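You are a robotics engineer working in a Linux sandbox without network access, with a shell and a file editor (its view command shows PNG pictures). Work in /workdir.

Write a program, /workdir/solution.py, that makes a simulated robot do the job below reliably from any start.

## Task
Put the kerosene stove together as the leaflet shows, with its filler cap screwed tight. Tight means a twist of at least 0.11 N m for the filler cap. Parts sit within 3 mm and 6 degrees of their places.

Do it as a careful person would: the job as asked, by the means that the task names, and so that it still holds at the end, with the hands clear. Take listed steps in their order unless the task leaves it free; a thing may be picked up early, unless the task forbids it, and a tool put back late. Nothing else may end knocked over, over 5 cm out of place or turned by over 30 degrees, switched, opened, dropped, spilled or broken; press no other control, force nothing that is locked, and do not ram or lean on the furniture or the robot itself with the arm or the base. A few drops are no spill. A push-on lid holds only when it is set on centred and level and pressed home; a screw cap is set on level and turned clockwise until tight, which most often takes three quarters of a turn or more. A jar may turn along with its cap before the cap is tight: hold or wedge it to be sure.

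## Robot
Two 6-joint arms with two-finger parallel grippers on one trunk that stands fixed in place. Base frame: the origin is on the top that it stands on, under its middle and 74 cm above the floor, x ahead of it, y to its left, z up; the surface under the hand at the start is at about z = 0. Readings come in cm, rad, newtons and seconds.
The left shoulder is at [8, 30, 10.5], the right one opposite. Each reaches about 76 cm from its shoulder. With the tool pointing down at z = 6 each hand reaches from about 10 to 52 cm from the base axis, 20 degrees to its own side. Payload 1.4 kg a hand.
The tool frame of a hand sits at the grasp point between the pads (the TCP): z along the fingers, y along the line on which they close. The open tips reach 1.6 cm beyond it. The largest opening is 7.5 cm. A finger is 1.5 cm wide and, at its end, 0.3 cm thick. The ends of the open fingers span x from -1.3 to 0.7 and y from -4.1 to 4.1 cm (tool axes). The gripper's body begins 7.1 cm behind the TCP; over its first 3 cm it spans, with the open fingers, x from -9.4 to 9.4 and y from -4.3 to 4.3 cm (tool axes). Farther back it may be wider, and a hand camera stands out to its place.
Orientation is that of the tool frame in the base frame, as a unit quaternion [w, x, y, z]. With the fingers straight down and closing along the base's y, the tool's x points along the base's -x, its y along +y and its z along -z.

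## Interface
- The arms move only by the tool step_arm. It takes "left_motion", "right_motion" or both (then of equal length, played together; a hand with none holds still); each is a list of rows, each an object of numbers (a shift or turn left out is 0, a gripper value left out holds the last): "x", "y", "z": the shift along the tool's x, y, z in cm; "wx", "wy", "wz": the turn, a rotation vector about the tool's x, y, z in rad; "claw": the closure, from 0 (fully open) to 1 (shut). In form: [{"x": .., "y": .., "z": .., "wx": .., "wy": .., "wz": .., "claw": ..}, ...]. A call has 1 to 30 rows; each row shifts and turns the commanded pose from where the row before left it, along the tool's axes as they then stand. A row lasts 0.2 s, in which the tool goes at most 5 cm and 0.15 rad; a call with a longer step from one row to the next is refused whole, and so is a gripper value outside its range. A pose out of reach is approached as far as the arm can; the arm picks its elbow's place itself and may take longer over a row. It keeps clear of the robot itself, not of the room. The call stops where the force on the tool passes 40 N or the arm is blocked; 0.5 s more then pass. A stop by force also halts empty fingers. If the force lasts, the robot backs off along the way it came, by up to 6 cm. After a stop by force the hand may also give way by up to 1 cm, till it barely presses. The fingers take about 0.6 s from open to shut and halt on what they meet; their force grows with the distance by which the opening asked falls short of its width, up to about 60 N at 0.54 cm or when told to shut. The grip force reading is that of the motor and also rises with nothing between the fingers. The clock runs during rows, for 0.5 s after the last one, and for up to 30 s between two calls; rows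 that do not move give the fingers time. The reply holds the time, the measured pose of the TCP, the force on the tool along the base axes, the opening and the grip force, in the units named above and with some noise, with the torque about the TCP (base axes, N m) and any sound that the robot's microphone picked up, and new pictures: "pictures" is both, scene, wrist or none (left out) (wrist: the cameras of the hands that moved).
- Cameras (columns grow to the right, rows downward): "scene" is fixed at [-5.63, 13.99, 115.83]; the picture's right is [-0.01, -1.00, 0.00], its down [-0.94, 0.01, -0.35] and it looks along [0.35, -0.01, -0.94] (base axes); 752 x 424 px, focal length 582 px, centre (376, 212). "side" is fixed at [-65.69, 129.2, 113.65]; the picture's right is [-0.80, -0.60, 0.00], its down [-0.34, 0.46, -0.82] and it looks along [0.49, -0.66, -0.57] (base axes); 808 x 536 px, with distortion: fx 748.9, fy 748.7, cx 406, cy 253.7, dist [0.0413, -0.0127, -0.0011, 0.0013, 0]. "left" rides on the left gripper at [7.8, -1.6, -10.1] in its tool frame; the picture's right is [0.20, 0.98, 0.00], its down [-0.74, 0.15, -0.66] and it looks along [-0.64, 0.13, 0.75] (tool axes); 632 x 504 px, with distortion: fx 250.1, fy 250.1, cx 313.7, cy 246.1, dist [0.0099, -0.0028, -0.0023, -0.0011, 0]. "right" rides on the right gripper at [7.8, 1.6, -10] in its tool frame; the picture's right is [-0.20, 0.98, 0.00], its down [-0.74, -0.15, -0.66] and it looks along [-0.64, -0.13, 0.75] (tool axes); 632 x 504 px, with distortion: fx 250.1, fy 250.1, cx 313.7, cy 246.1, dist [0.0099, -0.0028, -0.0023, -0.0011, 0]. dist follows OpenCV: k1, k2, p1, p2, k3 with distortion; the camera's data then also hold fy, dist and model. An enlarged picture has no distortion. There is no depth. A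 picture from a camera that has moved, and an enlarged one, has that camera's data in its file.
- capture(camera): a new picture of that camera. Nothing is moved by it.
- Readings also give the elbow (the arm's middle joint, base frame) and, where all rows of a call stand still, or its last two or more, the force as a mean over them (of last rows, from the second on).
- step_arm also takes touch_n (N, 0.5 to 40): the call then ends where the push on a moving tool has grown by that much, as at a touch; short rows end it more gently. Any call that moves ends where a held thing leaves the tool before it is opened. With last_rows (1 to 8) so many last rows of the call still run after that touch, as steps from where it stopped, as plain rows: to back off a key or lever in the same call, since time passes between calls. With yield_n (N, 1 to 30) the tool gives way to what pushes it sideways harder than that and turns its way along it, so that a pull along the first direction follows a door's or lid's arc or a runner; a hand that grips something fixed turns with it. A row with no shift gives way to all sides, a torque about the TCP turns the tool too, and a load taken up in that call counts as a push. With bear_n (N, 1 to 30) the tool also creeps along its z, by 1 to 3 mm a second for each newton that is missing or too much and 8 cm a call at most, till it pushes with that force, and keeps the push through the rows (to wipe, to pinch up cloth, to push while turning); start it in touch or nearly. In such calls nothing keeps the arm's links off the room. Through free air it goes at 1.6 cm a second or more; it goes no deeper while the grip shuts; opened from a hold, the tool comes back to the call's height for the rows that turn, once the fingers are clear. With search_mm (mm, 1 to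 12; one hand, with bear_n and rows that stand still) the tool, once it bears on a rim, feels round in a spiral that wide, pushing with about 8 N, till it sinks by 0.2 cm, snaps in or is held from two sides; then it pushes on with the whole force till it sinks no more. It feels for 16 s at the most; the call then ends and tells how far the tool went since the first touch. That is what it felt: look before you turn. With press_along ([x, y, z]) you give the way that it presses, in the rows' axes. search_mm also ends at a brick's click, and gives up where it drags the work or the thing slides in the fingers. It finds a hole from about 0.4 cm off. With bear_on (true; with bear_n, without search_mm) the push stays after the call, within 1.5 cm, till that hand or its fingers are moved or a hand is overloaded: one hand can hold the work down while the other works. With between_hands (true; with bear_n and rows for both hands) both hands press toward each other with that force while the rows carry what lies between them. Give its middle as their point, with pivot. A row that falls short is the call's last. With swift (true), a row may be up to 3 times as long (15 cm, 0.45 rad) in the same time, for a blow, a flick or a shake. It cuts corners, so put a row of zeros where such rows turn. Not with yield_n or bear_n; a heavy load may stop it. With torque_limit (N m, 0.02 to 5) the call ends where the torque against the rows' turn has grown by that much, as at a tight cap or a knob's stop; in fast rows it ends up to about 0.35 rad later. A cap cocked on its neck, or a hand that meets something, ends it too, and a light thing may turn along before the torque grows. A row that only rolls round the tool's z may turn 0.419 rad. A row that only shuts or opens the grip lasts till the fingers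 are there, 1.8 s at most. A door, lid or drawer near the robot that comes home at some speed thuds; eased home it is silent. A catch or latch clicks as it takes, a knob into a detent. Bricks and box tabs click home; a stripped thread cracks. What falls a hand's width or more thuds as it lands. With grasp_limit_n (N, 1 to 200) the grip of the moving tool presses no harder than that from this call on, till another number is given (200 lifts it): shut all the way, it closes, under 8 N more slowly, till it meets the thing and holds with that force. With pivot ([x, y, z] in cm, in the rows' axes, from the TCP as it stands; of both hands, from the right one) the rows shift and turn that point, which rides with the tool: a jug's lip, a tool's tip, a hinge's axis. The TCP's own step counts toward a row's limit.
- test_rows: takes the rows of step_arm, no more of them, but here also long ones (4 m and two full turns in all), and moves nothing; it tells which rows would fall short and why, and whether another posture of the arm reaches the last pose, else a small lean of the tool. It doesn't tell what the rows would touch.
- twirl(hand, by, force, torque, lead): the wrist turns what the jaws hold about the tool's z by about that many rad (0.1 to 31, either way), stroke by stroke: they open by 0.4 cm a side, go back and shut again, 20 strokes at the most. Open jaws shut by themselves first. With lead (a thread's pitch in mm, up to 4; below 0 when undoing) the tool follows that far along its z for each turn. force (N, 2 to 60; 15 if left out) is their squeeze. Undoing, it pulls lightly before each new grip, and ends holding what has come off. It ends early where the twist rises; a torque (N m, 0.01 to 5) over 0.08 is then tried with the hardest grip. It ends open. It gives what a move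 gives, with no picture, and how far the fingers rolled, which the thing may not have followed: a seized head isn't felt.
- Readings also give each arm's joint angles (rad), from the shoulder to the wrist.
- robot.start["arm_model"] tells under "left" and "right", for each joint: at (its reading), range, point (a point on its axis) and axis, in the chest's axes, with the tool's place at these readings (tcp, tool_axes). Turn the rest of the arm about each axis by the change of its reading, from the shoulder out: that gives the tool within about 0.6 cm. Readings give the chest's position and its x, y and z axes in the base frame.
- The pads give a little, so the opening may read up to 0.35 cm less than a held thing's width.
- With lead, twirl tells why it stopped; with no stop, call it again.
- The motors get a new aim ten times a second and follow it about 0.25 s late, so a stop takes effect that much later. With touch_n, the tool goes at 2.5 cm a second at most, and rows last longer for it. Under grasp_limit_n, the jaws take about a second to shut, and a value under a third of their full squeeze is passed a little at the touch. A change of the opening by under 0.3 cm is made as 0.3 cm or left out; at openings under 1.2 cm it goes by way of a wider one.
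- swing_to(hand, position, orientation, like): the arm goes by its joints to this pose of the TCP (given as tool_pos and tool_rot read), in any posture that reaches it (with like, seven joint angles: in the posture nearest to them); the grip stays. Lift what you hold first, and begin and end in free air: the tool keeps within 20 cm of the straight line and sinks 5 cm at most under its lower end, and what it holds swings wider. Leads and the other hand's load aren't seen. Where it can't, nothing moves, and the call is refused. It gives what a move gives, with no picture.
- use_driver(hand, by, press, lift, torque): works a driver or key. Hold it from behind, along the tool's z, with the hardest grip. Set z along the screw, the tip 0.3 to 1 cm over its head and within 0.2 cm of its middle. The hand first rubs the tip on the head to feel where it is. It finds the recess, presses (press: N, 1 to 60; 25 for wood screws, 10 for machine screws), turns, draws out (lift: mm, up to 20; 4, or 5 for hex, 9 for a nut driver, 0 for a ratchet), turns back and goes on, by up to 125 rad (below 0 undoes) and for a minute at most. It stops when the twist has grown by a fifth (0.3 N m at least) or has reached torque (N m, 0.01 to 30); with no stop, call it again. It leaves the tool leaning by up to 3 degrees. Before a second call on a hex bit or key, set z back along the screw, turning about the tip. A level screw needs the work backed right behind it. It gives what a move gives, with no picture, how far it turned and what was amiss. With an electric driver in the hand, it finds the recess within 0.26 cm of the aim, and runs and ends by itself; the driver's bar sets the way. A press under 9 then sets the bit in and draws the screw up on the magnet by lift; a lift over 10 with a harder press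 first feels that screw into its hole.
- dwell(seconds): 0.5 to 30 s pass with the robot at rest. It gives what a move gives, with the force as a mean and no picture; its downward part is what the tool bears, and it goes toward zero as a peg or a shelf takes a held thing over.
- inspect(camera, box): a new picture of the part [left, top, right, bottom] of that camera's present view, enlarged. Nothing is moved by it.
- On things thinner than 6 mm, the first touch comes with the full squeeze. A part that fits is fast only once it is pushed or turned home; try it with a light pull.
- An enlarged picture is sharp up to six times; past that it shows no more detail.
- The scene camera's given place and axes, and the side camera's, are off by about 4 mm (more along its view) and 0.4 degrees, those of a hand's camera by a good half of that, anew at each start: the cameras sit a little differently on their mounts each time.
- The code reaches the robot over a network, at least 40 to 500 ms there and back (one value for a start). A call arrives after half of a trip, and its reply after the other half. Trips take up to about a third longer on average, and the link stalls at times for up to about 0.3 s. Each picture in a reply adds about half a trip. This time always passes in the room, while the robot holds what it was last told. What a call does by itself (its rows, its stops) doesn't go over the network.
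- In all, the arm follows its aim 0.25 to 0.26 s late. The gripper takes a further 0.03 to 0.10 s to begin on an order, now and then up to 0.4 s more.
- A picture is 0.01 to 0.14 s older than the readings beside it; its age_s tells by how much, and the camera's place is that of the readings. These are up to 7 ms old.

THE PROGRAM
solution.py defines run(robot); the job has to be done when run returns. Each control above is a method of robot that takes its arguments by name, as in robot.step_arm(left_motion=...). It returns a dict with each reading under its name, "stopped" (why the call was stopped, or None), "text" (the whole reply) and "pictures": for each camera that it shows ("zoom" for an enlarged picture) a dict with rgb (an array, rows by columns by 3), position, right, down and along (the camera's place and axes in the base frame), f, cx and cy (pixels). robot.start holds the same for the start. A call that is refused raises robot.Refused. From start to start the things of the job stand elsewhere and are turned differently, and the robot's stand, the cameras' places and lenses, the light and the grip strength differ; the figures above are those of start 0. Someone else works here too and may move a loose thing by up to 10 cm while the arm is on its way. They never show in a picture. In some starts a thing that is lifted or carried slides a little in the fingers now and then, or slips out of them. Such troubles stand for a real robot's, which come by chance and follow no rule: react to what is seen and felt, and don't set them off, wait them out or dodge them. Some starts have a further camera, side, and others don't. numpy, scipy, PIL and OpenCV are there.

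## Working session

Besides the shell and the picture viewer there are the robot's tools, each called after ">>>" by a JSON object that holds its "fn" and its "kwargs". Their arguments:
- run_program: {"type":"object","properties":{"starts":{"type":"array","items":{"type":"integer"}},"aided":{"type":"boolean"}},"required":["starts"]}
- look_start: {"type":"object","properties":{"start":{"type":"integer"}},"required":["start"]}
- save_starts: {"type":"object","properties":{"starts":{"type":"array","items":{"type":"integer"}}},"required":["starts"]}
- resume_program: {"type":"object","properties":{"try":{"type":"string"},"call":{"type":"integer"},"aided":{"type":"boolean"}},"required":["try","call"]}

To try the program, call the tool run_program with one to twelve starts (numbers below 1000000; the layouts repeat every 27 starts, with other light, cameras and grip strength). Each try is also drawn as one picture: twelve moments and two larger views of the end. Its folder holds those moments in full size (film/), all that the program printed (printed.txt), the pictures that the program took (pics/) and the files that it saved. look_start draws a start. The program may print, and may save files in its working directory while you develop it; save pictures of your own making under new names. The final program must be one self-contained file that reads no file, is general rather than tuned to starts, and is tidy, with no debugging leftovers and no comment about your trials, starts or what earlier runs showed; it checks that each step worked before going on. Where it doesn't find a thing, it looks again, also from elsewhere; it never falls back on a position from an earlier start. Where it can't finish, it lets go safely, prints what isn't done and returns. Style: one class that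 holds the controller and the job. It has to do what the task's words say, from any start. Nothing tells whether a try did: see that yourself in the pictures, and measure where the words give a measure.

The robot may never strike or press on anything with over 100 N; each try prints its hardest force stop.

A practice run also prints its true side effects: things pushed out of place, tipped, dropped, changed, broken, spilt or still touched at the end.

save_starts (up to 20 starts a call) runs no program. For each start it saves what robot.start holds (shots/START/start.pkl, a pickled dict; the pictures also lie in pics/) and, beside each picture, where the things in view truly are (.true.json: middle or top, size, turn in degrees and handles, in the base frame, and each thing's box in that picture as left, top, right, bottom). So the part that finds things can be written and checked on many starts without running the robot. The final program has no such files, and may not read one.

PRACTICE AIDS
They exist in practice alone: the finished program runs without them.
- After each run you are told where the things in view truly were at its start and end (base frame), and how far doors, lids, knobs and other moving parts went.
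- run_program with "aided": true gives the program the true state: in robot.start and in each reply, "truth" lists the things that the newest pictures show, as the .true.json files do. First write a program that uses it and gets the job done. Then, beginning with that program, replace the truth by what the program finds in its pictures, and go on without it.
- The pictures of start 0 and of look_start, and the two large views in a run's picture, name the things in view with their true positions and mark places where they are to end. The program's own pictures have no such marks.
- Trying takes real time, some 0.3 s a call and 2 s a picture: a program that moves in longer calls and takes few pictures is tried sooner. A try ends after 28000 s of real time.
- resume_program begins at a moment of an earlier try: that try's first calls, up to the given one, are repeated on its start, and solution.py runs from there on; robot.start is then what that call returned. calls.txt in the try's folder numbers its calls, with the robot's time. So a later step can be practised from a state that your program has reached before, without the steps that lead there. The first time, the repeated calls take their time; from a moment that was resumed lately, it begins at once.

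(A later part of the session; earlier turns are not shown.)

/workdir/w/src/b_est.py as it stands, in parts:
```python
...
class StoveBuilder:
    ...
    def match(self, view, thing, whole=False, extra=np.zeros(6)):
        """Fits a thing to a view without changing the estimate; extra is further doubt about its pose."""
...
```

```bash
cd /workdir/w; cat src/c_motion.py; cat src/d_plan.py
```

```text
    # ------------------------------------------------------------ moving

    def order(self, control, **arguments):
        """Calls a control that moves the robot and takes in the readings."""
        try:
            self.reply = getattr(self.robot, control)(**arguments)
        except self.robot.Refused as refusal:
            raise Trouble(f"a move was refused: {refusal}") from None
        for arm in self.arms:
            joints = np.round(read_joints(self.reply, arm.side) / ENCODER_STEP) * ENCODER_STEP
            steps = np.diff(np.vstack([arm.joints, arm.way + joints - arm.way[-1]]), axis=0)
            for step in steps:
                arm.play = np.clip(arm.play - step / JOINT_PLAY, -1, 1)
            travel = abs(steps).sum(0)
            kept = np.exp(-travel - 0.3 * travel.max())
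            self.state[arm.drift] *= kept
            self.spread[arm.drift] *= kept[:, None]
            self.spread[:, arm.drift] *= kept
            rounding = (travel > 0) * ENCODER_STEP ** 2 / 12
            self.spread[arm.drift, arm.drift] += np.diag(ARM_DRIFT ** 2 * (1 - kept ** 2) + rounding)
            arm.joints, arm.way, arm.opening = joints, joints[None], self.reply[arm.side + "_grip_width"]
            arm.body.shape = arm_shape(arm.stand, joints)
        stopped = self.reply["stopped"] or ("out of reach" in self.reply["text"] and "out of reach")
        if stopped:
            for arm in self.arms:
                arm.command, arm.in_step = arm.joints, False
            raise Stopped(stopped)

    def swing(self, arm, joints):
        """Goes to a posture by an absolute order, after which the commanded pose is known."""
        pose = tool_pose(arm.stand, joints)
        self.order("swing_to", hand=arm.side, position=pose[:3, 3].tolist(),
                   orientation=np.roll(Rotation.from_matrix(pose[:3, :3]).as_quat(), 1).tolist(),
                   like=self.reply[arm.side + "_joint angles"])
        arm.command, arm.in_step = joints, True

    def droop(self, arm, joints, push):
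        """How far the soft joints give way under the held part's weight, less the force with which it pushes down."""
        middle = tool_pose(arm.stand, joints) @ self.pose(arm.held, arm.hand) @ shift(z=0.4 * arm.held.shape.height)
        rising = (adjoint(shift(*-middle[:3, 3])) @ joint_screws(arm.stand, joints))[5]
        return JOINT_GIVE * (WEIGHTS[arm.held.kind] - push) * rising

    def move(self, arm, stretches, pace=0.85, opening=None, free=True, push=0.0, **options):
        """Follows lists of postures, given as joint readings, and slows down at the end of each list.

        Each command leads its joint by what friction holds it back and, if the hand holds a part, by its droop.
        Moves in free air improve that lead.
        """
        way = arm.joints[None]
        for postures in stretches:
            way = np.vstack([way, paced(arm.stand, np.vstack([way[-1], postures]), pace)[1:]])
        steps, lag = np.diff(way, axis=0), arm.friction * joint_lag(way[-1])
        lead = np.clip(arm.command - arm.joints - arm.bias - arm.droop, -1.2 * lag, 1.2 * lag)
        span = abs(steps).sum(0)
        arm.bias = arm.bias * np.exp(-0.3 * span.max())
        rows = []
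        for step, joints in zip(steps, way[1:]):
            lead = lead + np.minimum(abs(step) / 0.001, 1) * (np.sign(step) * lag - lead)
            arm.droop = self.droop(arm, joints, push) if arm.held else np.zeros(6)
            command = joints + arm.bias + lead + arm.droop
            rows += rows_between(tool_pose(arm.stand, arm.command), tool_pose(arm.stand, command))
            arm.command = command
        if opening is not None:
            rows[0]["claw"] = 1 - opening / FULL_OPENING
        parts = np.array_split(rows, (len(rows) + 29) // 30)
        for part, stretch in zip(parts, np.array_split(np.vstack([way, way[-1]]), len(parts))):
            arm.way = stretch
            self.order("step_arm", **{arm.side + "_motion": list(part)}, **options)
        miss = way[-1] - arm.joints
        if free and abs(miss).max() > 0.06:
            arm.in_step = False
            raise Stopped(f"the {arm.side} arm fell short")
        if free:
            miss = np.clip(miss, -0.015, 0.015) * (span > 0.002)
            arm.bias = np.clip(arm.bias + 0.5 * miss, -0.035, 0.035)
            arm.friction = np.clip(arm.friction + 0.15 * miss * np.sign(lead) / lag, 0.4, 2)

    def unfold(self, arm):
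        """From the starting posture up, back and aside, clear of the scene camera's view."""
        tucked = [np.r_[pan, TUCKED[1:]] for pan in (arm.joints[0], PARKED[arm.side][0])]
        self.move(arm, [[arm.joints + (0, -0.3, -0.1, 0, 0, 0), *tucked]], free=False)
        self.swing(arm, PARKED[arm.side])

    def posture(self, arm, tools):
        """The true joint angles for true tool poses."""
        return solve_joints(self.pose(arm.foot), tools)

    def offsets(self, arm):
        """Roughly, what the true joints differ from their readings."""
        return self.joint_errors(arm, MID_POSTURE, np.zeros(6)) @ self.state

    def readings_for(self, arm, postures):
        """The joint readings at which the arm, going by these true postures, has them."""
        if np.isnan(postures).any():
            raise NoWay(f"a place is out of the {arm.side} arm's reach")
        play, last, offsets, readings = arm.play, self.true_joints(arm), self.offsets(arm), []
        for joints in postures:
            play = np.where(abs(joints - last) > 2e-4, np.sign(last - joints), play)
            readings.append(joints - self.joint_errors(arm, joints - offsets, play) @ self.state)
            last = joints
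        return np.clip(readings, JOINT_LOW + 0.02, JOINT_HIGH - 0.02)

    def travel(self, arm, goal, opening=None):
        """Goes to a true posture by a free way, and meanwhile sets the opening."""
        if not arm.in_step:
            with suppress(Trouble):
                self.swing(arm, arm.joints + arm.bias + arm.droop)
        stops = self.route(arm, goal, max(arm.opening, opening or 0))
        self.move(arm, self.readings_for(arm, stops)[:, None], opening=opening)

    def park(self, arm):
        if not self.is_parked(arm):
            self.travel(arm, PARKED[arm.side] + self.offsets(arm))

    def glide(self, arm, goals, pace=0.4, **options):
        """Takes the hand along straight lines to these true poses."""
        start, postures = self.pose(arm.hand), []
        for goal in goals:
            step = to_step(inverse(start) @ goal)
            count = int(length(step[3:]) + 10 * length(step[:3])) + 1
            postures += [self.posture(arm, start @ to_pose(step * (k + 1) / count)) for k in range(count)]
            start = goal
        self.move(arm, [self.readings_for(arm, postures)], pace, **options)

    def lift(self, arm, height):
        self.glide(arm, [shift(z=height) @ self.pose(arm.hand)], free=False)

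    def miss(self, thing, goal):
        """The turn and shift, in base axes, that would bring a thing to a goal pose."""
        pose = self.pose(thing)
        return np.r_[to_step(goal @ inverse(pose))[:3], goal[:3, 3] - pose[:3, 3]]

    def nudge(self, arm, thing, goal, slack, pace=0.3, **options):
        """A small move of the hand or what it holds.  A joint that moves stops a little amiss, so few are used."""
        joints = self.true_joints(arm)
        screws = joint_screws(self.pose(arm.foot), joints)
        slopes = adjoint(shift(*-self.pose(thing)[:3, 3])) @ screws / np.array(slack)[:, None]
        wanted = self.miss(thing, goal) / slack
        best = np.inf, None
        for used in list(product((0, 1), repeat=6))[1:]:
            part = slopes * used
            change = np.linalg.solve(part.T @ part + np.eye(6) * 300, part.T @ wanted)
            cost = ((wanted - part @ change) ** 2).sum() + ((part * JOINT_SCATTER) ** 2).sum() + 300 * change @ change
            best = min(best, (cost, change), key=lambda one: one[0])
        self.move(arm, [self.readings_for(arm, [joints + best[1]])], pace, **options)

    def settle(self, arm, thing, goal, slack):
        """Nudges the hand or what it holds until it is at a goal pose within the slack."""
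        for _ in range(6):
            self.note("  miss", self.miss(thing, goal) * 10)
            if abs(self.miss(thing, goal) / slack).max() < 1:
                return
            self.nudge(arm, thing, goal, slack)

    def set_fingers(self, arm, opening):
        self.order("step_arm", **{arm.side + "_motion": [{"claw": 1 - min(opening / FULL_OPENING, 1)}]})

    # ------------------------------------------------------------ planning

    def clearance(self, balls, ignored=(), table=-0.2):
        """For each row of balls, how far it keeps from the table and from the things on it; 3 at most."""
        flat = balls.reshape(-1, 4)
        gaps = np.minimum(flat[:, 2] - flat[:, 3] - table, 3)
        for thing in self.solid_things():
            if thing not in ignored:
                pose = self.pose(thing)
                hull = apply(pose, thing.shape.hull)
                near = np.flatnonzero(flat[:, 2] - flat[:, 3] < hull[:, 2].max() + 3)
                for axis in (0, 1):
                    beyond = abs(flat[near, axis] - (hull[:, axis].max() + hull[:, axis].min()) / 2) - flat[near, 3]
                    near = near[beyond < np.ptp(hull[:, axis]) / 2 + 3]
                if len(near):
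                    distance = distance_to(thing.shape, apply(inverse(pose), flat[near, :3]))
                    gaps[near] = np.minimum(gaps[near], distance - flat[near, 3])
        return gaps.reshape(balls.shape[:-1]).min(-1)

    def gaps(self, arm, postures, in_hand, ignored):
        """For each true posture, how far an arm and what is in its hand keep from everything."""
        return np.minimum(self.clearance(arm_balls(self.pose(arm.foot), postures, in_hand), ignored),
                          body_gap(arm.stand, postures - self.offsets(arm), in_hand) - 0.85)

    def free_height(self, thing, pose):
        """How far a thing has to be lifted from a pose to be clear of all around it and free to go sideways."""
        ignored, balls = self.family(thing) + [arm.body for arm in self.arms], shape_balls(thing.shape, 2.0)
        aside = np.array([shift(z=-0.35)] + [shift(*polar(far, k * np.pi / 2)) for far in (1.7, 3.4) for k in range(4)])
        for height in np.arange(1.5, 16, 1.0):
            gaps = self.clearance(moved_balls(aside @ shift(z=height) @ pose, balls), ignored)
            if min(gaps[0], gaps[1:].reshape(2, 4).min(0).max()) > 0.9:
                break
        return height

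    def strain(self, arm, tools, heights, opening, ignored=()):
        """How awkward each tool pose is, also when raised by these heights; infinite where it cannot be had."""
        joints = np.array([self.posture(arm, shift(z=height) @ tools) for height in heights])
        room = joint_room(joints - self.offsets(arm)).min(0)
        fit = np.flatnonzero(room > 0.025)
        costs = np.full(len(tools), np.inf)
        if len(fit):
            joints = joints[:, fit]
            reach = wrist_reach(joints).min(0)
            gap = self.gaps(arm, joints, hand_balls(opening), [*ignored] + [other.body for other in self.arms]).min(0)
            cost = (0.04 / room[fit] + 0.6 * joints[0, :, 4] ** 2 + 0.3 / (joints[0, :, 2] - 0.3)
                    + 4 / np.maximum(reach - 4, 1) + 0.02 * reach + 2.5 * np.exp(-np.maximum(gap, 0) / 0.3)
                    + 8 * ((room[fit] < 0.06) | (gap < 0.08) | (reach < 7)))
            cost += sum(3 * np.exp(-length(joints[0] - shunned) ** 2 / 0.3) for shunned in arm.shunned)
            costs[fit] = np.where((gap > -0.15) & (reach > 6), cost, np.inf)
        return costs

    def blindness(self, arm, tools, point, ignored):
        """For each tool pose, whether a point is hidden from the hand's camera or beyond its picture."""
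        cameras = tools @ self.pose(arm.camera, arm.hand)
        eyes, ahead = cameras[:, :3, 3], apply(inverse(cameras), point[None])[:, 0]
        hidden = ahead[:, 1] < -0.9 * ahead[:, 2]
        for thing in self.solid_things():
            if thing not in ignored and thing.kind != "arm" and length(self.pose(thing)[:2, 3] - point[:2]) < 25:
                local = inverse(self.pose(thing))
                hidden |= hidden_by(thing.shape, apply(local, np.tile(point, (len(tools), 1))), apply(local, eyes))
        return hidden

    def viewpoint(self, arm, point, steep, eyes=(), ignored=()):
        """A posture in which a free hand's camera sees a point well, so steeply, and not as these eyes did.

        The hand keeps above the height of the things whose place is not known.
        """
        stand, other = self.pose(arm.foot), self.other(arm)
        pan = np.arctan2(*(point - stand[:3, 3])[1::-1])
        postures = self.random.uniform((pan - 1.2, -1.2, 0.7, -0.6, -1.2, -1.8),
                                       (pan + 1.2, 1.0, 2.6, 1.4, 1.2, 1.8), (60000, 6))
        cameras = tool_pose(stand, postures) @ self.pose(arm.camera, arm.hand)
        x, y, z = apply(inverse(cameras), point[None])[:, 0].T
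        fit = (abs(x) < 0.7 * z) & (abs(y + 0.5 * z) < 0.3 * z)
        fit &= (wrist_reach(postures) > 9) & (joint_room(postures) > 0.15)
        postures, rays = postures[fit], cameras[fit, :3, 3] - point
        far = length(rays)
        rays /= far[:, None]
        costs = 0.06 * abs(far - 25) + 6 * (rays[:, 2] - steep) ** 2 + 0.3 * length(postures - self.true_joints(arm))
        costs += 3 * (abs(y + 0.5 * z) > 0.14 * z)[fit]
        costs += sum(4 * np.exp(6 * (rays @ (eye - point) / length(eye - point) - 1)) for eye in eyes)
        balls = arm_balls(self.pose(other.foot), self.true_joints(other), hand_balls(other.opening)) - (*point, 0)
        along = np.clip(rays @ balls[:, :3].T, 0, far[:, None])[..., None] * rays[:, None]
        costs += 6 * ((length(along - balls[:, :3]) - balls[:, 3]).min(1) < 0.6)
        tools = tool_pose(stand, postures)
        tops = [max(SOUGHT[thing.kind][0]) for thing in self.things if thing.kind in SOUGHT and thing.base is None]
        costs += 2 * np.maximum(max(tops, default=0) + 4 - tools[:, 2, 3], 0)
        costs += 6 * self.blindness(arm, tools, point, ignored)
        for batch in filter(len, np.array_split(costs.argsort(), len(costs) // 200 + 1)):
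            clear = batch[self.gaps(arm, postures[batch], hand_balls(arm.opening), [arm.body]) > 2.2]
            if len(clear):
                return postures[clear[0]]
        raise NoWay(f"the {arm.side} hand finds no place to look from")

    def handling(self, arm, thing, pose, lift, grip, tools, opening):
        """The strain of each tool pose with which a grip takes a thing from a pose or leaves it there."""
        costs = self.strain(arm, tools, (0, lift / 2, max(lift, self.rise(thing, pose, grip))), opening, [thing])
        if lean(pose) > 0.2 and np.isfinite(costs).any():
            costs[~fingers_pass(thing.shape, pose, tools, opening)] = np.inf
        return costs

    def setting(self, arm, thing, seat, grip, known):
        """The cost of setting a thing into a seat at each of a grip's yaws; what is worked out is kept in known."""
        pose = self.pose(seat.parent) @ seat.pose
        if seat not in known:
            known[seat] = self.free_height(thing, pose)
        if (arm, seat, grip) not in known:
            tools, mouth = pose @ turn(2, grip.yaws) @ grip.pose, apply(pose, (0, 0, seat.depth + 0.3))
            cost = self.handling(arm, thing, pose, known[seat], grip, tools, grip.release)
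            if seat.parent and thing.shape.radius < 2.5 and np.isfinite(cost).any():
                cost += 2 * self.blindness(arm, shift(z=seat.depth) @ tools, mouth, [thing])
            if seat.parent and grip.rough and thing.kind not in RODS:
                cost += 15
            if seat.parent and thing is self.cap:
                stroke = np.cumprod([np.roll(cost, k) < 8 for k in range(1, 9)], 0).sum(0) * (grip in GRIPS["cap"])
                cost += np.where(stroke > 1, 8 / np.maximum(stroke, 1) + 2 * grip.tilt, np.inf)
            known[arm, seat, grip] = cost
        return known[arm, seat, grip]

    def rise(self, thing, pose, grip):
        """How far the hand has to be raised from a grip for the fingers to be well above a thing at a pose."""
        return (thing.shape.height - grip.pose[2, 3] if lean(pose) < 1 else thing.shape.radius + 1.5) + 3.5

    def starts(self, things, pose=None, wanted=lambda arm, grip: True):
        """The wanted ways to get hold of one of the things, where it is or at a given pose, with their costs."""
        for arm in self.arms:
            if arm.held and pose is None:
                yaws = np.arange(0, 6.28, SYMMETRY.get(arm.held.kind, np.radians(15)))
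                grip = Record(**{**vars(arm.grip), "pose": self.pose(arm.hand, arm.held), "yaws": yaws})
                return [Record(arm=arm, thing=arm.held, grip=grip, costs=np.where(yaws > 0, np.inf, 0)[None])]
        starts = []
        for thing in things:
            at = self.pose(thing) if pose is None else pose
            fallen = lean(at) > 0.2 or (pose is None and thing.last.any())
            lift = self.free_height(thing, at)
            for arm, grip in product(self.arms, GRIPS[thing.kind] + RESCUE_GRIPS.get(thing.kind, []) * bool(fallen)):
                if wanted(arm, grip):
                    tools = (at @ turn(2, grip.yaws) @ grip.pose @ grip.skews[:, None]).reshape(-1, 4, 4)
                    costs = self.handling(arm, thing, at, lift, grip, tools, grip.opening).reshape(grip.costs.shape)
                    starts.append(Record(arm=arm, thing=thing, grip=grip, costs=costs + grip.costs))
        return [start for start in starts if start.costs.min() < np.inf]

    def pairing(self, start, seat, known):
        """The easiest job that leads from a start to a seat."""
        arm, thing, grip = start.arm, start.thing, start.grip
        turns = grip.yaws - grip.yaws[:, None]
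        costs = start.costs[..., None] + self.setting(arm, thing, seat, grip, known) + 0.7 * self.is_parked(arm)
        if thing.kind in SYMMETRY:
            costs[:, np.cos(2 * np.pi * turns / SYMMETRY[thing.kind]) < 0.999] = np.inf
        skew, i, j = np.unravel_index(costs.argmin(), costs.shape)
        return Record(cost=costs.min() + seat.onward, arm=arm, thing=thing, seat=seat, grip=grip, skew=grip.skews[skew],
                      hold=turn(2, grip.yaws[i]) @ grip.pose, target=seat.pose @ turn(2, turns[i, j]))

    def easiest(self, starts, seats, known):
        return min([Record(cost=np.inf)] + [self.pairing(start, seat, known) for start, seat in product(starts, seats)],
                   key=lambda job: job.cost)

    def onward(self, thing, spot, seats, known):
        """The cost of taking a thing on from a spot to the easiest of these seats."""
        def wanted(arm, grip):
            return any(self.setting(arm, thing, seat, grip, known).min() < np.inf for seat in seats)

        return self.easiest(self.starts([thing], self.pose(spot.parent) @ spot.pose, wanted), seats, known).cost

    def spots(self, things):
        """Seats where one of the things can be put down for a new grip: the rack first, then the free table."""
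        thing = things[0]
        yield from self.free_holes(thing)
        places = MAP_PLACES[::10, ::10].reshape(-1, 2)
        room = self.free_room(things if len(things) == 1 else ())[::10, ::10].ravel()
        room = np.minimum(room, self.inset(places) - 3)
        room -= thing.shape.radius + 0.5 * thing.shape.height * thing.last.any()
        places = places[room > 2]
        reaches = np.array([abs(length(places - arm.stand[:2, 3]) - 30) for arm in self.arms])
        awkward = 0.5 * reaches.max(0) + 0.5 * reaches.min(0) - np.minimum(room[room > 2], 7)
        for _ in range(min(len(places), 30)):
            place = places[awkward.argmin()]
            awkward += 8 * np.exp(-length(places - place) ** 2 / 40)
            for yaw in np.arange(0, SYMMETRY.get(thing.kind, 0.1) - 0.01, np.pi / 3):
                yield make_seat(None, planar(*place, yaw))
            for yaw in np.arange(8) * np.pi / 4 if thing.kind in LYING and thing.last.any() else ():
                yield make_seat(None, planar(*place, yaw, 0.2) @ LYING[thing.kind])

    def plan(self, things, seats):
        """The next job that brings one of the things to one of the seats, or else to a spot on the way there.

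        Things and seats are paired so that all goes easily, and the seats at the far side are filled first.
        """
        def rank(job):
            foot, middle = job.arm.stand[:2, 3], self.pose(job.seat.parent)
            depth = length((middle @ job.seat.pose)[:2, 3] - foot) - length(middle[:2, 3] - foot)
            return job.cost - 0.15 * depth + 0.06 * length(self.pose(job.thing)[:2, 3] - foot)

        held = [arm.held for arm in self.arms if arm.held]
        things = held or sorted(things, key=lambda thing: not thing.last.any())
        starts, known = self.starts(things), {}
        jobs = [[self.easiest([start for start in starts if start.thing is thing], [seat], known) for seat in seats]
                for thing in things]
        pairs = zip(*linear_sum_assignment([[min(job.cost, 20) for job in row] for row in jobs]))
        direct = [jobs[i][j] for i, j in pairs if jobs[i][j].cost < np.inf]
        best = min(direct, key=rank) if direct and not (held and held[0].failures > 1) else Record(cost=np.inf)
        if best.cost < 10:
            return best
        goals = list(seats)
        for count, spot in enumerate(self.spots(things) if starts else ()):
            job, upright = self.easiest(starts, [spot], known), lean(spot.pose) < 1
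            is_goal = upright and len(goals) < len(seats) + 6 and things[0].last.any()
            if job.cost < best.cost or is_goal:
                onward = self.onward(things[0], spot, seats if upright else goals, known)
                spot.onward = min(onward, 60 if held else np.inf)
                spot.onward += 2 if spot.parent else 10 if upright and things[0].kind in RODS else 4
                job.cost += spot.onward
                best = min(best, job, key=lambda one: one.cost)
                goals += [spot] * bool(is_goal and spot.onward < 40)
            if count > 8 and best.cost < 20 + count / 4:
                break
        if best.cost < np.inf:
            return best
        raise NoWay(f"there is no way to take the {things[0].kind} to its place",
                    None if things[0].parent else things[0])

    def is_parked(self, arm):
        return abs(arm.joints - PARKED[arm.side]).max() < 0.1

    def in_hand(self, arm, opening):
        """Balls in tool axes that cover a hand and what it holds."""
        held = [moved_balls(self.pose(arm.held, arm.hand), shape_balls(arm.held.shape))] if arm.held else []
        return np.vstack([hand_balls(opening), *held])

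    def route(self, arm, goal, opening):
        """Postures, as true joint angles, by which the arm gets to a goal posture without touching anything."""
        if np.isnan(goal).any():
            raise NoWay(f"a place is out of the {arm.side} arm's reach")
        stand, ends = self.pose(arm.foot), np.array([self.true_joints(arm), goal])
        in_hand, ignored = self.in_hand(arm, opening), [arm.body, arm.held]
        random = np.random.default_rng(len(arm.shunned))
        end_gaps = self.gaps(arm, ends, in_hand, ignored)

        def is_clear(postures, margin):
            away = length(tool_pose(stand, postures)[:, None, :3, 3] - tool_pose(stand, ends)[:, :3, 3])
            needed = np.minimum((end_gaps - 0.3 + margin * away / 18).min(1), margin)
            return (self.gaps(arm, postures, in_hand, ignored) > needed) & (wrist_reach(postures) > 5)

        def escape(posture):
            """Short steps up and out of a tight place."""
            for stride in np.geomspace(0.035, 0.15, 12):
                tried = np.clip(posture + random.normal(0, stride, (40, 6)), JOINT_LOW + 0.1, JOINT_HIGH - 0.1)
                merit = (np.minimum(self.gaps(arm, tried, in_hand, ignored), 2) + 0.3 * tool_pose(stand, tried)[:, 2, 3]
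                         + 0.5 * np.minimum(wrist_reach(tried), 9))
                posture = tried[merit.argmax()]
                yield posture

        usual = [raised(stand, end, height) for end in ends for height in (2, 4, 7, 11, 15, 20, 26)]
        usual += [np.r_[end[0], TUCKED[1:4], other[4:]] for end in ends for other in ends]
        between = ends[0] + random.random((60, 1)) * (ends[1] - ends[0]) + random.normal(0, 0.3, (60, 6))
        more = np.clip(between - (0, 0.3, 0.2, 0, 0, 0), JOINT_LOW + 0.12, JOINT_HIGH - 0.12)
        for margin in (1.8, 1.8, 1.3, 0.9):
            way = shortest_way(np.vstack([ends, usual, more]), lambda postures: is_clear(postures, margin))
            if way is not None:
                return way
            more = [*escape(ends[0]), *escape(ends[1])]
        raise NoWay(f"no free way for the {arm.side} arm")
```

```bash
cd /workdir; ls runs | tail -30; ls runs/033_start125; cat w/solution_dev.py; cat w/dr.py; cat w/ends.py; cat w/ed.py
```

```text
029_start108
029_start109
029_start110
029_start111
030_start100
030_start112
030_start113
030_start114
030_start115
030_start116
030_start117
030_start118
030_start119
030_start120
030_start127
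030_start131
031_start100
032_start100
033_start119
033_start121
033_start122
033_start123
033_start124
033_start125
033_start126
033_start128
033_start129
033_start130
033_start132
033_start133
calls.pkl
calls.txt
film.png
log.txt
printed.txt
solution.py
stove_used.py
import sys,time,traceback; sys.path.insert(0,'/workdir/w')
from stove import *
from px import Proxy
np.set_printoptions(suppress=True,linewidth=200)
def run(robot):
    so=sys.stdout; sys.stdout=open('log.txt','w')
    import shutil; shutil.copy('/workdir/w/stove.py','stove_used.py')
    b=StoveBuilder(Proxy(robot))
    try: b.build()
    except Exception: traceback.print_exc(file=sys.stdout); so.write('EXCEPTION\n')
    finally: print('cpu',time.process_time()); sys.stdout.flush(); sys.stdout=so
import re,sys
for s in sys.argv[2:]:
    out='## '+s+' '; seek=0; dips=0; prev=None
    for l in open(f'/workdir/runs/{sys.argv[1]}_start{s}/log.txt'):
        m=re.match(r'\[(\d+)\]',l); n=m and m[1]; w=l.split(); t=None
        if 'SEEK' in l: seek+=1
        if ' dip ' in l: dips+=1
        if '=====' in l:
            m=re.search(r'===== (\w+).* (l|r)\w+ ([\d.]+) tilt ([-\d.]+)',l); t=f" {m[1][:4]}:{m[2]}{float(m[3]):.0f}/{m[4]}"+('>' if 'RELAY' in l else '')
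        elif 'DROP' in l: t=f' DROP{n}'
        elif 'seated' in l: t=f' ok{dips if dips>1 else ""}'+('' if 'True' in l else '?')+';'; dips=0
        elif 'TROUBLE' in l or 'Error' in l or 'Stopped' in l or 'Not in place' in l:
            if 'left the tool' in l and 'DROP' in prev: continue
            t=f' [{n} '+re.sub(r'\[\d+\]|stopped in row \d+ \(\w+ hand\): |; the commanded.*|TEXT step_arm|TROUBLE |the ','',l.strip())[:38].strip()+']'
        if t and re.sub(r'\d','',t)!=re.sub(r'\d','',prev or ''): out+=(f' s{seek}' if seek else '')+t; seek=0; prev=t
    print(out[:1300])
import sys,glob,re,numpy as np,cv2
from PIL import Image,ImageDraw
run=sys.argv[1]
tiles=[]
for d in sorted(glob.glob(f'/workdir/runs/{run}_start*'),key=lambda s:int(s.split('start')[1])):
    f=sorted(glob.glob(d+'/film/11_*.png'))[0]
    im=np.array(Image.open(f).convert('RGB')).astype(int)
    g=((im[...,1]>im[...,0]*1.35+4)&(im[...,1]>im[...,2]*1.15)).astype(np.float32)
    s=cv2.blur(g,(61,61)); y,x=np.unravel_index(s.argmax(),s.shape)
    a=Image.open(f).convert('RGB').crop((x-60,y-70,x+60,y+50)).resize((240,240),Image.BICUBIC)
    a=Image.fromarray((255*(np.array(a)/255)**0.6).astype(np.uint8))
    p=[q for q in sorted(glob.glob(d+'/pics/*.png'),key=lambda s:int(re.search(r'/(\d+)_\w+.png',s)[1])) if 'left' in q or 'right' in q][-1]
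    b=Image.open(p).convert('RGB').crop((90,20,560,420)).resize((282,240),Image.BICUBIC)
    b=Image.fromarray((255*(np.array(b)/255)**0.6).astype(np.uint8))
    t=Image.new('RGB',(526,242)); t.paste(a,(0,0)); t.paste(b,(240,0)); ImageDraw.Draw(t).text((3,3),d.split('start')[1],fill=(255,255,0)); tiles.append(t)
m=Image.new('RGB',(526*3,242*((len(tiles)+2)//3)))
for i,t in enumerate(tiles): m.paste(t,(526*(i%3),242*(i//3)))
m.save('/tmp/ends.png')
A,B,C,D,E=[f'/workdir/w/src/{n}.py' for n in('a_base','b_est','c_motion','d_plan','e_job')]
def sub(f,a,b,n=1):
    s=open(f).read(); assert s.count(a)>=1,(f,a); open(f,'w').write(s.replace(a,b) if n==0 else s.replace(a,b,n))
def between(f,a,b,new):
    s=open(f).read(); i=s.index(a); j=s.index(b,i) if b else len(s); open(f,'w').write(s[:i]+new+s[j:])
```

```bash
cd /workdir; cat > w/t98.py <<'E'
import glob,re,numpy as np
rows=[];downs=[]
for f in sorted(glob.glob('runs/03[03]_start*/log.txt')+glob.glob('runs/02[5-8]_start*/log.txt')):
    kind=None;last=None
    for l in open(f):
        if '=====' in l: kind=re.search(r'===== (\w+)',l)[1]+('>' if 'RELAY' in l else '')
        m=re.match(r'\[(\d+)\]\s+miss \[(.*)\]',l)
        if m: last=np.array(m[2].split(),float); n=m[1]
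        if re.match(r'\[\d+\] (dip|down) ',l):
            if last is not None: rows.append((f.split('/')[1],n,kind,last)); last=None
            v=np.array(re.search(r'(?:dip|down) \[(.*?)\]',l)[1].split(),float); downs.append((f.split('/')[1],l[:6],kind,v))
print(len(rows))
for r in sorted(rows,key=lambda r:-np.hypot(*r[3][3:5]))[:12]: print(r)
print()
for r in sorted(rows,key=lambda r:-np.hypot(*r[3][:2]))[:8]: print(r)
print()
for r in sorted(downs,key=lambda r:-np.hypot(*r[3][3:5]))[:20]: print(r)
E
python3 w/t98.py
```

```text
1071
('033_start125', '403', 'leg', array([ -1.12,  -0.09,   3.52,  -8.99, -25.48,  19.27]))
('030_start114', '393', 'leg', array([-0.18, -0.13, -0.08,  3.22, -4.41,  3.01]))
('033_start119', '540', 'leg', array([ 0.05, -0.2 ,  0.53,  4.44, -1.32,  2.11]))
('026_start76', '604', 'support', array([-0.24,  0.27,  0.03, -2.94, -3.5 , -4.59]))
('033_start119', '513', 'leg', array([ 0.01, -0.16,  0.21,  3.97, -1.33,  0.87]))
('026_start76', '749', 'support>', array([-0.14, -0.02,  0.08,  2.48, -3.05, -1.89]))
('030_start116', '464', 'leg', array([-0.08,  0.02, -1.13, -0.1 ,  3.82,  0.81]))
('025_start91', '439', 'plate', array([-0.09, -0.01,  0.01,  1.8 , -3.36, -0.62]))
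('025_start81', '354', 'leg', array([ 0.02, -0.04,  0.06,  3.01, -0.9 , -0.1 ]))
('030_start116', '362', 'leg', array([-0.09, -0.12,  0.05,  0.84,  2.99,  1.32]))
('030_start117', '361', 'leg', array([-0.01,  0.08, -0.3 , -2.44, -1.59, -0.96]))
('026_start76', '542', 'support', array([-0.19,  0.13, -0.01, -2.04, -1.94, -4.87]))

('033_start125', '403', 'leg', array([ -1.12,  -0.09,   3.52,  -8.99, -25.48,  19.27]))
('026_start76', '604', 'support', array([-0.24,  0.27,  0.03, -2.94, -3.5 , -4.59]))
('026_start76', '576', 'support', array([-0.28,  0.22, -0.01, -0.69, -1.8 , -6.41]))
('026_start76', '587', 'support', array([-0.27,  0.18, -0.03, -1.1 , -1.62, -5.39]))
('026_start76', '559', 'support', array([-0.13,  0.26,  0.06, -1.91, -1.98, -5.06]))
('025_start71', '544', 'support>', array([-0.18, -0.19,  0.17,  1.8 , -1.6 , -3.42]))
('025_start71', '553', 'support>', array([-0.19, -0.18,  0.19,  1.35, -1.81, -3.39]))
('026_start79', '435', 'support', array([-0.26,  0.03, -0.14, -0.12, -0.75,  0.96]))

('033_start125', '[405] ', 'leg', array([ -1.18,   0.1 ,   3.55, -10.47, -27.18,  13.34]))
('033_start125', '[406] ', 'leg', array([ -1.1 ,   0.14,   3.64,  -8.73, -25.43,  10.4 ]))
('033_start119', '[560] ', 'leg', array([  0.11,   0.33,   1.18, -11.15,   4.31, -11.22]))
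('030_start116', '[449] ', 'leg', array([ -0.03,   0.42,  -1.19, -11.32,   1.2 , -10.78]))
('030_start116', '[436] ', 'leg', array([ 1.000e-02,  4.000e-01, -3.400e-01, -1.019e+01,  1.150e+00,
       -1.035e+01]))
('030_start116', '[451] ', 'leg', array([ -0.02,   0.43,  -1.27,  -9.39,   2.95, -10.98]))
('030_start116', '[438] ', 'leg', array([-1.000e-02,  4.500e-01, -4.900e-01, -8.360e+00, -5.300e-01,
       -1.051e+01]))
('025_start71', '[334] ', 'spreader', array([-0.07,  0.08,  0.09, -3.07, -6.9 , -1.27]))
('030_start116', '[409] ', 'leg', array([-0.  ,  0.21, -0.38, -7.01, -0.46, -7.5 ]))
('025_start66', '[417] ', 'plate', array([-0.28, -0.12,  0.13,  1.94, -6.57, -8.79]))
('030_start118', '[397] ', 'plate', array([ 0.2 ,  0.  , -0.02, -3.54,  5.6 , -6.1 ]))
('025_start70', '[511] ', 'support', array([-0.2 ,  0.11, -0.12, -4.37, -4.87, -7.26]))
('033_start119', '[519] ', 'leg', array([ 0.22,  0.32,  0.03, -5.84,  2.04, -8.73]))
('033_start125', '[351] ', 'leg', array([ 0.14,  0.2 ,  0.92, -3.2 ,  5.27, -7.91]))
('026_start75', '[355] ', 'wide', array([-0.03,  0.14, -0.01, -6.  , -0.8 , -4.9 ]))
('026_start75', '[360] ', 'wide', array([-0.03,  0.04,  0.08, -5.81, -0.8 , -1.45]))
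('025_start68', '[304] ', 'narrow', array([-0.09, -0.12,  0.13, -3.99,  4.29, -7.02]))
('033_start119', '[546] ', 'leg', array([ 0.16,  0.36,  0.85, -5.4 ,  1.47, -8.45]))
('030_start113', '[436] ', 'leg', array([ 0.02, -0.  , -0.13, -1.2 ,  5.35, -7.06]))
('030_start116', '[466] ', 'leg', array([-0.03,  0.1 , -1.27, -1.34,  5.28, -6.46]))
```

```bash
cd /workdir; grep -n "===== leg" runs/033_start125/log.txt; awk '/===== leg/{f=1} f{print}' runs/033_start125/log.txt | cut -c1-170 | head -120
```

```text
403:[333] ===== leg left 3.92 tilt 0.65 w 1.4 t 572.0 
[333] ===== leg left 3.92 tilt 0.65 w 1.4 t 572.0 
[337]   see plate True share 0.70 shown 0.72 sur 5 rank 0 [ 0.03 -0.02  0.03  1.15  2.59 -0.16]
[337]   see leg rack True share 0.82 shown 0.69 sur 16 rank 0 [-0.04  0.04 -0.01  1.02 -1.05 -1.14]
[337]   see leg True share 0.75 shown 0.82 sur 0 rank 0 [-0.02  0.02  0.    0.06  0.   -0.04]
[338]   miss [ 0.01  0.01  0.09 -0.42  1.18  0.33]
[339]   miss [-0.03  0.03  0.07 -0.26  0.36 -0.01]
[340] width 1.27 51.5 astray [-0.02  0.03 -0.07  0.2   0.37 -0.14]
[341] lifted 4.5 5.81 1.27
[343]   see drum True share 1.00 shown 0.13 sur 4 rank 0 [ 0.02  0.05 -0.   -2.15  0.69 -0.09]
[343]   see wide sleeve True share 0.96 shown 0.20 sur 1 rank 0 [ 0.01  0.01  0.    0.06 -0.21 -0.08]
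[343]   see spreader True share 0.68 shown 0.61 sur 1 rank 0 [-0.   -0.02 -0.    0.24  0.21 -0.01]
[343]   see leg True share 0.77 shown 0.59 sur 1 rank 0 [ 0.09 -0.05 -0.02  0.71  1.28 -0.03]
[345]   see drum True share 0.76 shown 0.15 sur 1 rank 0 [-0.   -0.01 -0.01 -0.45 -0.03 -0.03]
[345]   see wide sleeve True share 0.78 shown 0.22 sur 1 rank 0 [ 0.02  0.01 -0.   -0.   -0.08  0.01]
[345]   see spreader True share 0.82 shown 0.13 sur 1 rank 0 [ 0.   -0.    0.    0.16 -0.03  0.07]
[345]   see leg True share 0.80 shown 0.44 sur 1 rank 1 [ 0.41 -0.02 -0.01  0.09  4.89  1.13]
[345]   miss [-0.51 -0.25 -0.01  3.64 -7.66 -1.41]
[346]   miss [-0.15 -0.09  0.09  1.29 -3.66 -0.11]
[347]   miss [-0.03 -0.01  0.36  0.16  0.08  0.44]
[348] dip [-0.08 -0.25  0.47 -0.82  0.83 -0.49] F [0.5, 1.3, 1.3]
[349] down [ 0.02  0.08  0.84 -3.18  4.19 -7.61] F [2.8, -1.3, 3.8]
[350] WRIGGLE [ 0.14  0.2   0.94 -2.34  5.02 -7.95] F [4.2, -0.9, 3.2]
[351] down [ 0.14  0.2   0.92 -3.2   5.27 -7.91] F [-1.9, 0.7, 0.7]
[353]   see drum True share 0.80 shown 0.15 sur 0 rank 0 [ 0.    0.   -0.01 -0.47  0.16 -0.18]
[353]   see wide sleeve True share 0.79 shown 0.23 sur 0 rank 0 [ 0.01  0.   -0.    0.06 -0.04 -0.04]
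[353]   see leg True share 0.71 shown 0.54 sur 8 rank 1 [ 1.62 -0.08 -0.01  0.71 18.46  0.86]
[353]   miss [ -1.32  -0.49   0.93   3.23 -11.3   -0.78]
[354]   miss [-0.33 -0.05  1.18  0.04 -2.81 -1.96]
[355]   miss [-0.03 -0.13  1.3   0.14  0.8  -0.18]
[356]   miss [-0.04 -0.1   1.29 -0.43  0.52 -0.89]
[357] dip [-0.04 -0.48  1.25 -0.17  0.82  0.7 ] F [-1.6, -0.2, -1.4]
[358] down [ 0.03  0.02  1.74 -2.09  4.48 -6.66] F [3.6, 0.6, 1.8]
[359] WRIGGLE [ 0.12  0.03  1.82 -1.32  4.94 -6.41] F [3.8, 0.8, 2.0]
[360] down [ 0.09  0.14  1.88 -2.72  4.4  -6.91] F [5.6, 0.4, 3.1]
[362]   see drum True share 0.67 shown 0.14 sur 1 rank 0 [ 0.01  0.01 -0.   -0.73  0.17  0.12]
[362]   see wide sleeve True share 0.85 shown 0.23 sur 1 rank 0 [ 0.01 -0.01 -0.    0.15 -0.17 -0.1 ]
[362]   see leg True share 0.82 shown 0.51 sur 8 rank 1 [ 1.75  0.03  0.   -0.43 19.61  0.73]
[364] WATCH [ -4.95 -18.09  15.64]
[365]   see tank True share 0.74 shown 0.15 sur 7 rank 0 [-0.08  0.02  0.01 -1.73 -3.16  2.7 ]
[365]   see drum True share 0.67 shown 0.36 sur 27 rank 0 [-0.08 -0.06 -0.   -0.87  1.16  0.12]
[365]   see wide sleeve True share 0.90 shown 0.19 sur 0 rank 0 [-0.   -0.01  0.   -0.07  0.11  0.04]
[365]   see leg True share 0.70 shown 0.55 sur 4 rank 0 [ 0.63  0.05  0.03 -0.2   5.66  1.55]
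[366]   see tank True share 0.72 shown 0.11 sur 5 rank 0 [-0.01  0.   -0.03  0.1   0.47 -0.18]
[366]   see drum False share 0.43 shown 0.23 sur 7 rank 0 [-0.02 -0.01  0.01 -0.31  0.34  0.2 ]
[366]   see leg True share 0.68 shown 0.47 sur 1 rank 0 [ 0.05  0.    0.01  0.11  0.56 -0.54]
[368]   miss [ -2.06  -0.87   1.83   4.76 -19.53  -6.91]
[369]   miss [-0.51  0.06  2.55  0.05 -2.54 -6.23]
[370]   miss [-0.    0.06  2.57 -1.63  1.81  0.33]
[371]   miss [ 0.04 -0.09  2.47  1.06  2.02 -0.4 ]
[372]   miss [ 0.01  0.02  2.51 -0.19  1.66 -1.56]
[373]   miss [ 0.02  0.02  2.41 -0.17  0.89 -3.91]
[375] dip [-0.01 -0.49  2.34  1.3  -1.25  1.42] F [-2.5, -0.9, -1.2]
[376] down [ 0.01  0.14  2.68 -3.01  1.6  -7.65] F [0.7, 0.4, 1.0]
[377] WRIGGLE [ 0.03  0.22  2.77 -1.26  1.63 -6.88] F [2.5, 0.2, 1.8]
[378] down [ 0.13  0.16  2.72 -1.92  2.42 -6.96] F [-2.4, -1.6, 0.2]
[380]   see drum True share 0.64 shown 0.21 sur 1 rank 0 [ 0.03 -0.01  0.01  0.02  0.23  0.03]
[380]   see wide sleeve True share 0.69 shown 0.19 sur 2 rank 0 [ 0.   -0.04 -0.    0.33 -0.1  -0.1 ]
[380]   see leg True share 0.87 shown 0.45 sur 9 rank 1 [ 1.64 -0.05 -0.02  0.03 19.51 -0.77]
[380]   miss [ -1.38  -0.47   2.74   3.84 -18.74  -2.01]
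[381]   miss [-0.3   0.07  3.18 -0.87 -3.22 -0.3 ]
[382]   miss [-0.17  0.1   3.25 -1.58 -0.84  1.99]
[383]   miss [-0.11  0.04  3.27  0.94  0.36  0.6 ]
[384]   miss [-0.12  0.15  3.32  0.7   0.71 -1.19]
[385]   miss [-0.1  -0.05  3.26  2.13  0.18  2.26]
[387] dip [-0.03 -0.38  3.21  1.64  0.22  0.57] F [-2.1, -1.8, -0.8]
[388] down [ 0.02  0.03  3.51 -1.56  2.87 -5.11] F [3.9, 1.1, 3.1]
[389] WRIGGLE [ 0.11 -0.07  3.58  3.59  2.38 -4.05] F [4.1, 0.7, 1.5]
[390] down [ 0.17  0.06  3.65  1.85  3.18 -4.47] F [-3.3, -2.3, 0.0]
[392]   see drum True share 0.70 shown 0.20 sur 3 rank 0 [ 0.04  0.01  0.02 -0.96  0.49  0.32]
[392]   see leg True share 0.86 shown 0.42 sur 3 rank 2 [ 2.65  0.04 -0.01 -0.58 25.76 -1.06]
[394] WATCH [ -4.46 -20.65  12.44]
[395]   see tank True share 0.72 shown 0.11 sur 2 rank 0 [-0.04 -0.03 -0.02  0.85 -0.69 -1.2 ]
[395]   see drum True share 0.77 shown 0.38 sur 10 rank 0 [-0.05 -0.01  0.01 -0.68  0.33  0.51]
[395]   see wide sleeve True share 0.77 shown 0.35 sur 0 rank 0 [-0.   -0.    0.   -0.01  0.05 -0.1 ]
[395]   see spreader True share 0.69 shown 0.86 sur 1 rank 0 [ 0.   -0.01 -0.    0.25  0.22 -0.27]
[395]   see leg True share 0.78 shown 0.57 sur 24 rank 0 [  0.12   0.07   0.07   0.27  -4.53 -22.2 ]
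[396]   see tank True share 0.72 shown 0.10 sur 10 rank 0 [-0.03  0.01 -0.03  0.68  0.25 -0.18]
[396]   see drum True share 0.65 shown 0.29 sur 3 rank 0 [-0.02 -0.01  0.   -0.13  0.23  0.1 ]
[396]   see leg True share 0.67 shown 0.47 sur 13 rank 0 [ 0.05  0.05 -0.01 -0.06 -1.75  1.59]
[398]   miss [ -2.49  -0.96   3.57   7.66 -33.06  23.74]
[399]   miss [ -1.2    0.32   3.66  -4.85 -18.09   3.43]
[400]   miss [ -1.01  -0.4    3.52  -0.66 -23.59  19.58]
[401]   miss [ -1.14  -0.01   3.49  -9.05 -25.31  15.22]
[402]   miss [ -1.12  -0.08   3.54  -5.03 -24.79  17.32]
[403]   miss [ -1.12  -0.09   3.52  -8.99 -25.48  19.27]
[405] down [ -1.18   0.1    3.55 -10.47 -27.18  13.34] F [0.9, 2.2, 1.8]
[406] down [ -1.1    0.14   3.64  -8.73 -25.43  10.4 ] F [2.1, 0.6, 4.5]
[409]   see wide sleeve True share 0.77 shown 0.24 sur 3 rank 0 [ 0.02 -0.05  0.    0.58  0.36 -0.99]
[409]   see spreader True share 0.59 shown 0.62 sur 4 rank 0 [ 0.02 -0.01  0.02  0.03  0.69  0.44]
[409]   see leg False share 0.28 shown 0.43 sur 2 rank 0 [ 0.01  0.17  0.    0.22 -0.01  1.01]
[409]   see leg False share 0.28 shown 0.43 sur 2 rank 0 [ 0.01  0.17  0.    0.22 -0.01  1.01]
[409] seated [-0. -0.  0. -0.  0. -0.] felt -10.4 False
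[412]   see drum True share 0.82 shown 0.31 sur 14 rank 0 [ 0.02 -0.03  0.    1.42  1.95  2.5 ]
[412]   see wide sleeve True share 0.96 shown 0.31 sur 2 rank 0 [ 0.04  0.    0.    0.09 -0.07  0.2 ]
[412]   see leg False share 0.18 shown 0.46 sur 3 rank 0 [-0.27 -0.16  0.   -0.13  0.32 -0.01]
[412]   see leg False share 0.18 shown 0.46 sur 3 rank 0 [-0.27 -0.16  0.   -0.13  0.32 -0.01]
[412] seated [-0. -0.  0.  0. -0.  0.] felt -10.4 False
[414]   see tank True share 0.65 shown 0.20 sur 3 rank 0 [ 0.03 -0.   -0.   -0.03  1.94  0.75]
[414]   see drum True share 0.79 shown 0.82 sur 14 rank 0 [ 0.02  0.02 -0.02  0.47 -0.8  -0.83]
[414]   see wide sleeve True share 0.87 shown 0.85 sur 4 rank 0 [-0.01  0.03  0.    0.25 -0.22  0.06]
[414]   see narrow sleeve True share 0.77 shown 0.23 sur 5 rank 0 [-0.   -0.    0.    0.63  0.08 -0.02]
[414]   see spreader True share 0.65 shown 1.00 sur 0 rank 0 [ 0.01 -0.    0.    0.08  0.04 -0.02]
[414]   see leg False share 0.17 shown 0.58 sur 4 rank 0 [ 0.31 -0.22 -0.   -0.15 -0.2   0.4 ]
[414]   see leg False share 0.17 shown 0.58 sur 4 rank 0 [ 0.31 -0.22 -0.   -0.15 -0.2   0.4 ]
[414] seated [ 0. -0. -0. -0. -0.  0.] felt -10.4 False
[416] TROUBLE the leg does not sit in its place
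[430]   check tank 0.62 0.52 25.18
[430]   check plate 0.87 1.0 6.87
[430]   check wick rack 0.91 1.0 2.2
[430]   check leg rack 0.69 0.95 0.35
[430]   check support 0.83 1.0 0.09
[430]   check support 0.79 1.0 0.11
[430]   check support 0.68 1.0 0.15
[430]   rod leg [57.17 10.73  3.22] [ 0.16 -0.93 -0.34] [0.31]
[430]   find leg False
[433] SEEK leg [57.17 10.73  3.22] [ 2.29 26.55 17.43]
[433]   rod leg [59.06 16.8   7.99] [ 0.1  -0.08  0.99] [-0.02  0.46]
[435] SEEK leg [59.06 16.8   7.99] [ -9.99 -16.61  15.3 ]
[435]   rod leg [58.25  7.78  0.7 ] [-0.01  1.    0.  ] [ 0.06  0.08 -0.  ]
[437] SEEK leg [42.43 16.33  2.44] [-20.36 -16.89  14.49]
```

```bash
cd /workdir; grep -n "SOCKET_TOP\|TANK_TOP" w/src/a_base.py | head; grep -n '"leg"' w/src/*.py | cut -c1-200; sed -n 338,356p runs/033_start125/calls.txt | cut -c1-200; cat w/resume_stub.py; cat w/px.py
```

```text
325:TANK_TOP, BURNER_FLOOR, BURNER_TOP, NECK_TOP, SOCKET_TOP = 6.07, 8.58, 8.7, 10.4, 9.14
343:        + [(*at, r, z) for at in SOCKETS for r, z in ((1.13, SOCKET_TOP), (0.72, 9.05))],
344:        rods=[(*at, 1.13, 6.07, SOCKET_TOP) for at in SOCKETS + [FILLER]],
w/src/a_base.py:366:    "leg": make_shape(rings=[(0, 0, 0.66, 0.1), (0, 0, 0.7, 13.45), (0, 0, 0.4, 13.45)],
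w/src/a_base.py:389:WEIGHTS = {"plate": 2.8, "drum": 1.8, "wide sleeve": 1.3, "narrow sleeve": 0.7, "spreader": 0.6, "leg": 0.6,
w/src/b_est.py:9:         for kind, height in {"wick tube": 0.6, "leg": 0.7, "narrow sleeve": 2.82, "support": 0.56}.items()}
w/src/b_est.py:11:RODS = {"leg": np.array([(z, 0.7, 0) for z in (0.25, *np.linspace(0.7, 13.1, 12))]
w/src/b_est.py:68:    "leg": make_grips("leg", 10.6, 1.4, 3.0) + make_grips("leg", 7.5, 1.4, 3.0)
w/src/b_est.py:69:    + make_grips("leg", 11.8, 1.4, 3.0, tilts=(0.42, 0.58, 0.75, 1.0), cost=1),
w/src/b_est.py:88:    "leg": sum((make_grips("leg", tips, 1.4, 2.8, tilts=STEEP, short=0.45) for tips in (1.0, 4.5, 7.5, 11.0)), []),
w/src/b_est.py:141:        self.legs = [self.new_thing("leg", self.leg_rack, shift(*at, RACK_FLOOR),
w/src/b_est.py:522:        mirrors = (axes[:, 2] > 0.9) & (kind == "leg")
w/src/e_job.py:180:                 if member.shape.radius > 2.5 or member.kind == "leg"]
w/src/e_job.py:197:        if job.thing.kind == "leg" and job.thing.last.any() and arm is job.arm and self.see_reversed(view, job.thing):
338 590.1 s step_arm
339 591.1 s step_arm
340 592.1 s step_arm
341 593.7 s step_arm
342 596.8 s step_arm
343 596.9 s capture
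344 598.1 s step_arm
345 598.2 s inspect
346 599.7 s step_arm
347 600.7 s step_arm
348 603.0 s step_arm
349 605.0 s step_arm
350 610.3 s step_arm
351 612.3 s step_arm
352 613.4 s step_arm
353 613.5 s inspect
354 615.3 s step_arm
355 616.4 s step_arm
356 617.2 s step_arm
import sys,time,traceback,pickle,copy,os; sys.path.insert(0,'/workdir/w')
from stove import *
from px import Proxy,Replay
import exp
np.set_printoptions(suppress=True,linewidth=200)
def run(robot):
    so=sys.stdout; sys.stdout=open('log.txt','w')
    import shutil; shutil.copy('/workdir/w/stove.py','stove_used.py')
    d=pickle.load(open(exp.state(robot),'rb')); b=d['b']; b.robot=Proxy(robot); b.robot.start=Replay(d['run']).start
    try: exp.go(b,d)
    except Exception: traceback.print_exc(file=sys.stdout); so.write('EXCEPTION\n')
    finally: print('cpu',time.process_time()); sys.stdout.flush(); sys.stdout=so
"""Logging proxy and replay robot."""
import pickle,time,os,glob,numpy as np,cv2,json
def strip(r):
    r=dict(r); r.pop('text',None) if not r.get('stopped') and 'keep' not in r else None
    r['pictures']={c:{k:v for k,v in p.items() if k!='rgb'} for c,p in (r.get('pictures') or {}).items()}
    return r
class Proxy:
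    def __init__(s,robot):
        s._r=robot; s.start=robot.start; s.Refused=robot.Refused; s.n=0; s.f=open('calls.pkl','wb'); s._put('start',{},robot.start)
    def _put(s,name,k,r):
        q=strip(r)
        q['text']=r.get('text')
        odd=[l for l in (r.get('text') or '').split('\n') if not l.startswith(('t:','left_','right_','chest','left joints allow','right joints allow','stops so far')) and l.strip()]
        if odd and name not in('start','capture','inspect'): print(f'[{s.n}] TEXT',name,' | '.join(odd)[:400])
        pickle.dump((name,k,q),s.f); s.f.flush()
    def __getattr__(s,name):
        def f(**k):
            try: r=getattr(s._r,name)(**k)
            except s.Refused as e:
                open('refused.txt','a').write(f'{s.n} {name}\n'); print(f'[{s.n}] TEXT REFUSED',name,str(e)[:200]); raise
            s.n+=1; s._put(name,k,r); return r
        return f
def calls(run):
    f=open(f'/workdir/runs/{run}/calls.pkl','rb'); L=[]
    while True:
        try: L.append(pickle.load(f))
        except EOFError: return L
_N={}
def picfile(run,n,c):
    if run not in _N:
        nums=sorted({int(os.path.basename(f).split('_')[0]) for f in glob.glob(f'/workdir/runs/{run}/pics/*.png')})
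        _N[run]=dict(zip([i for i,x in enumerate(calls(run)) if x[2]['pictures']],nums))
    return f'/workdir/runs/{run}/pics/{_N[run][n]:03d}_{c}.png'
def fill(run,n,r):
    r=dict(r); r['pictures']={c:dict(p,rgb=cv2.imread(picfile(run,n,c))[...,::-1].copy()) for c,p in r['pictures'].items()}
    return r
class End(BaseException): pass
class Replay:
    class Refused(Exception): pass
    def __init__(s,run,stop=None):
        s.run=run; s.L=calls(run); s.n=0; s.start=fill(run,0,s.L[0][2]); s.stop=stop
    def __getattr__(s,name):
        def f(**k):
            if name=='swing_to' and s.n+1<len(s.L) and s.L[s.n+1][0]!=name: raise s.Refused('replayed')
            s.n+=1
            if s.n>=len(s.L) or s.n==s.stop or s.L[s.n][0]!=name: raise End(s.n,name)
            return fill(s.run,s.n,s.L[s.n][2])
        return f
```

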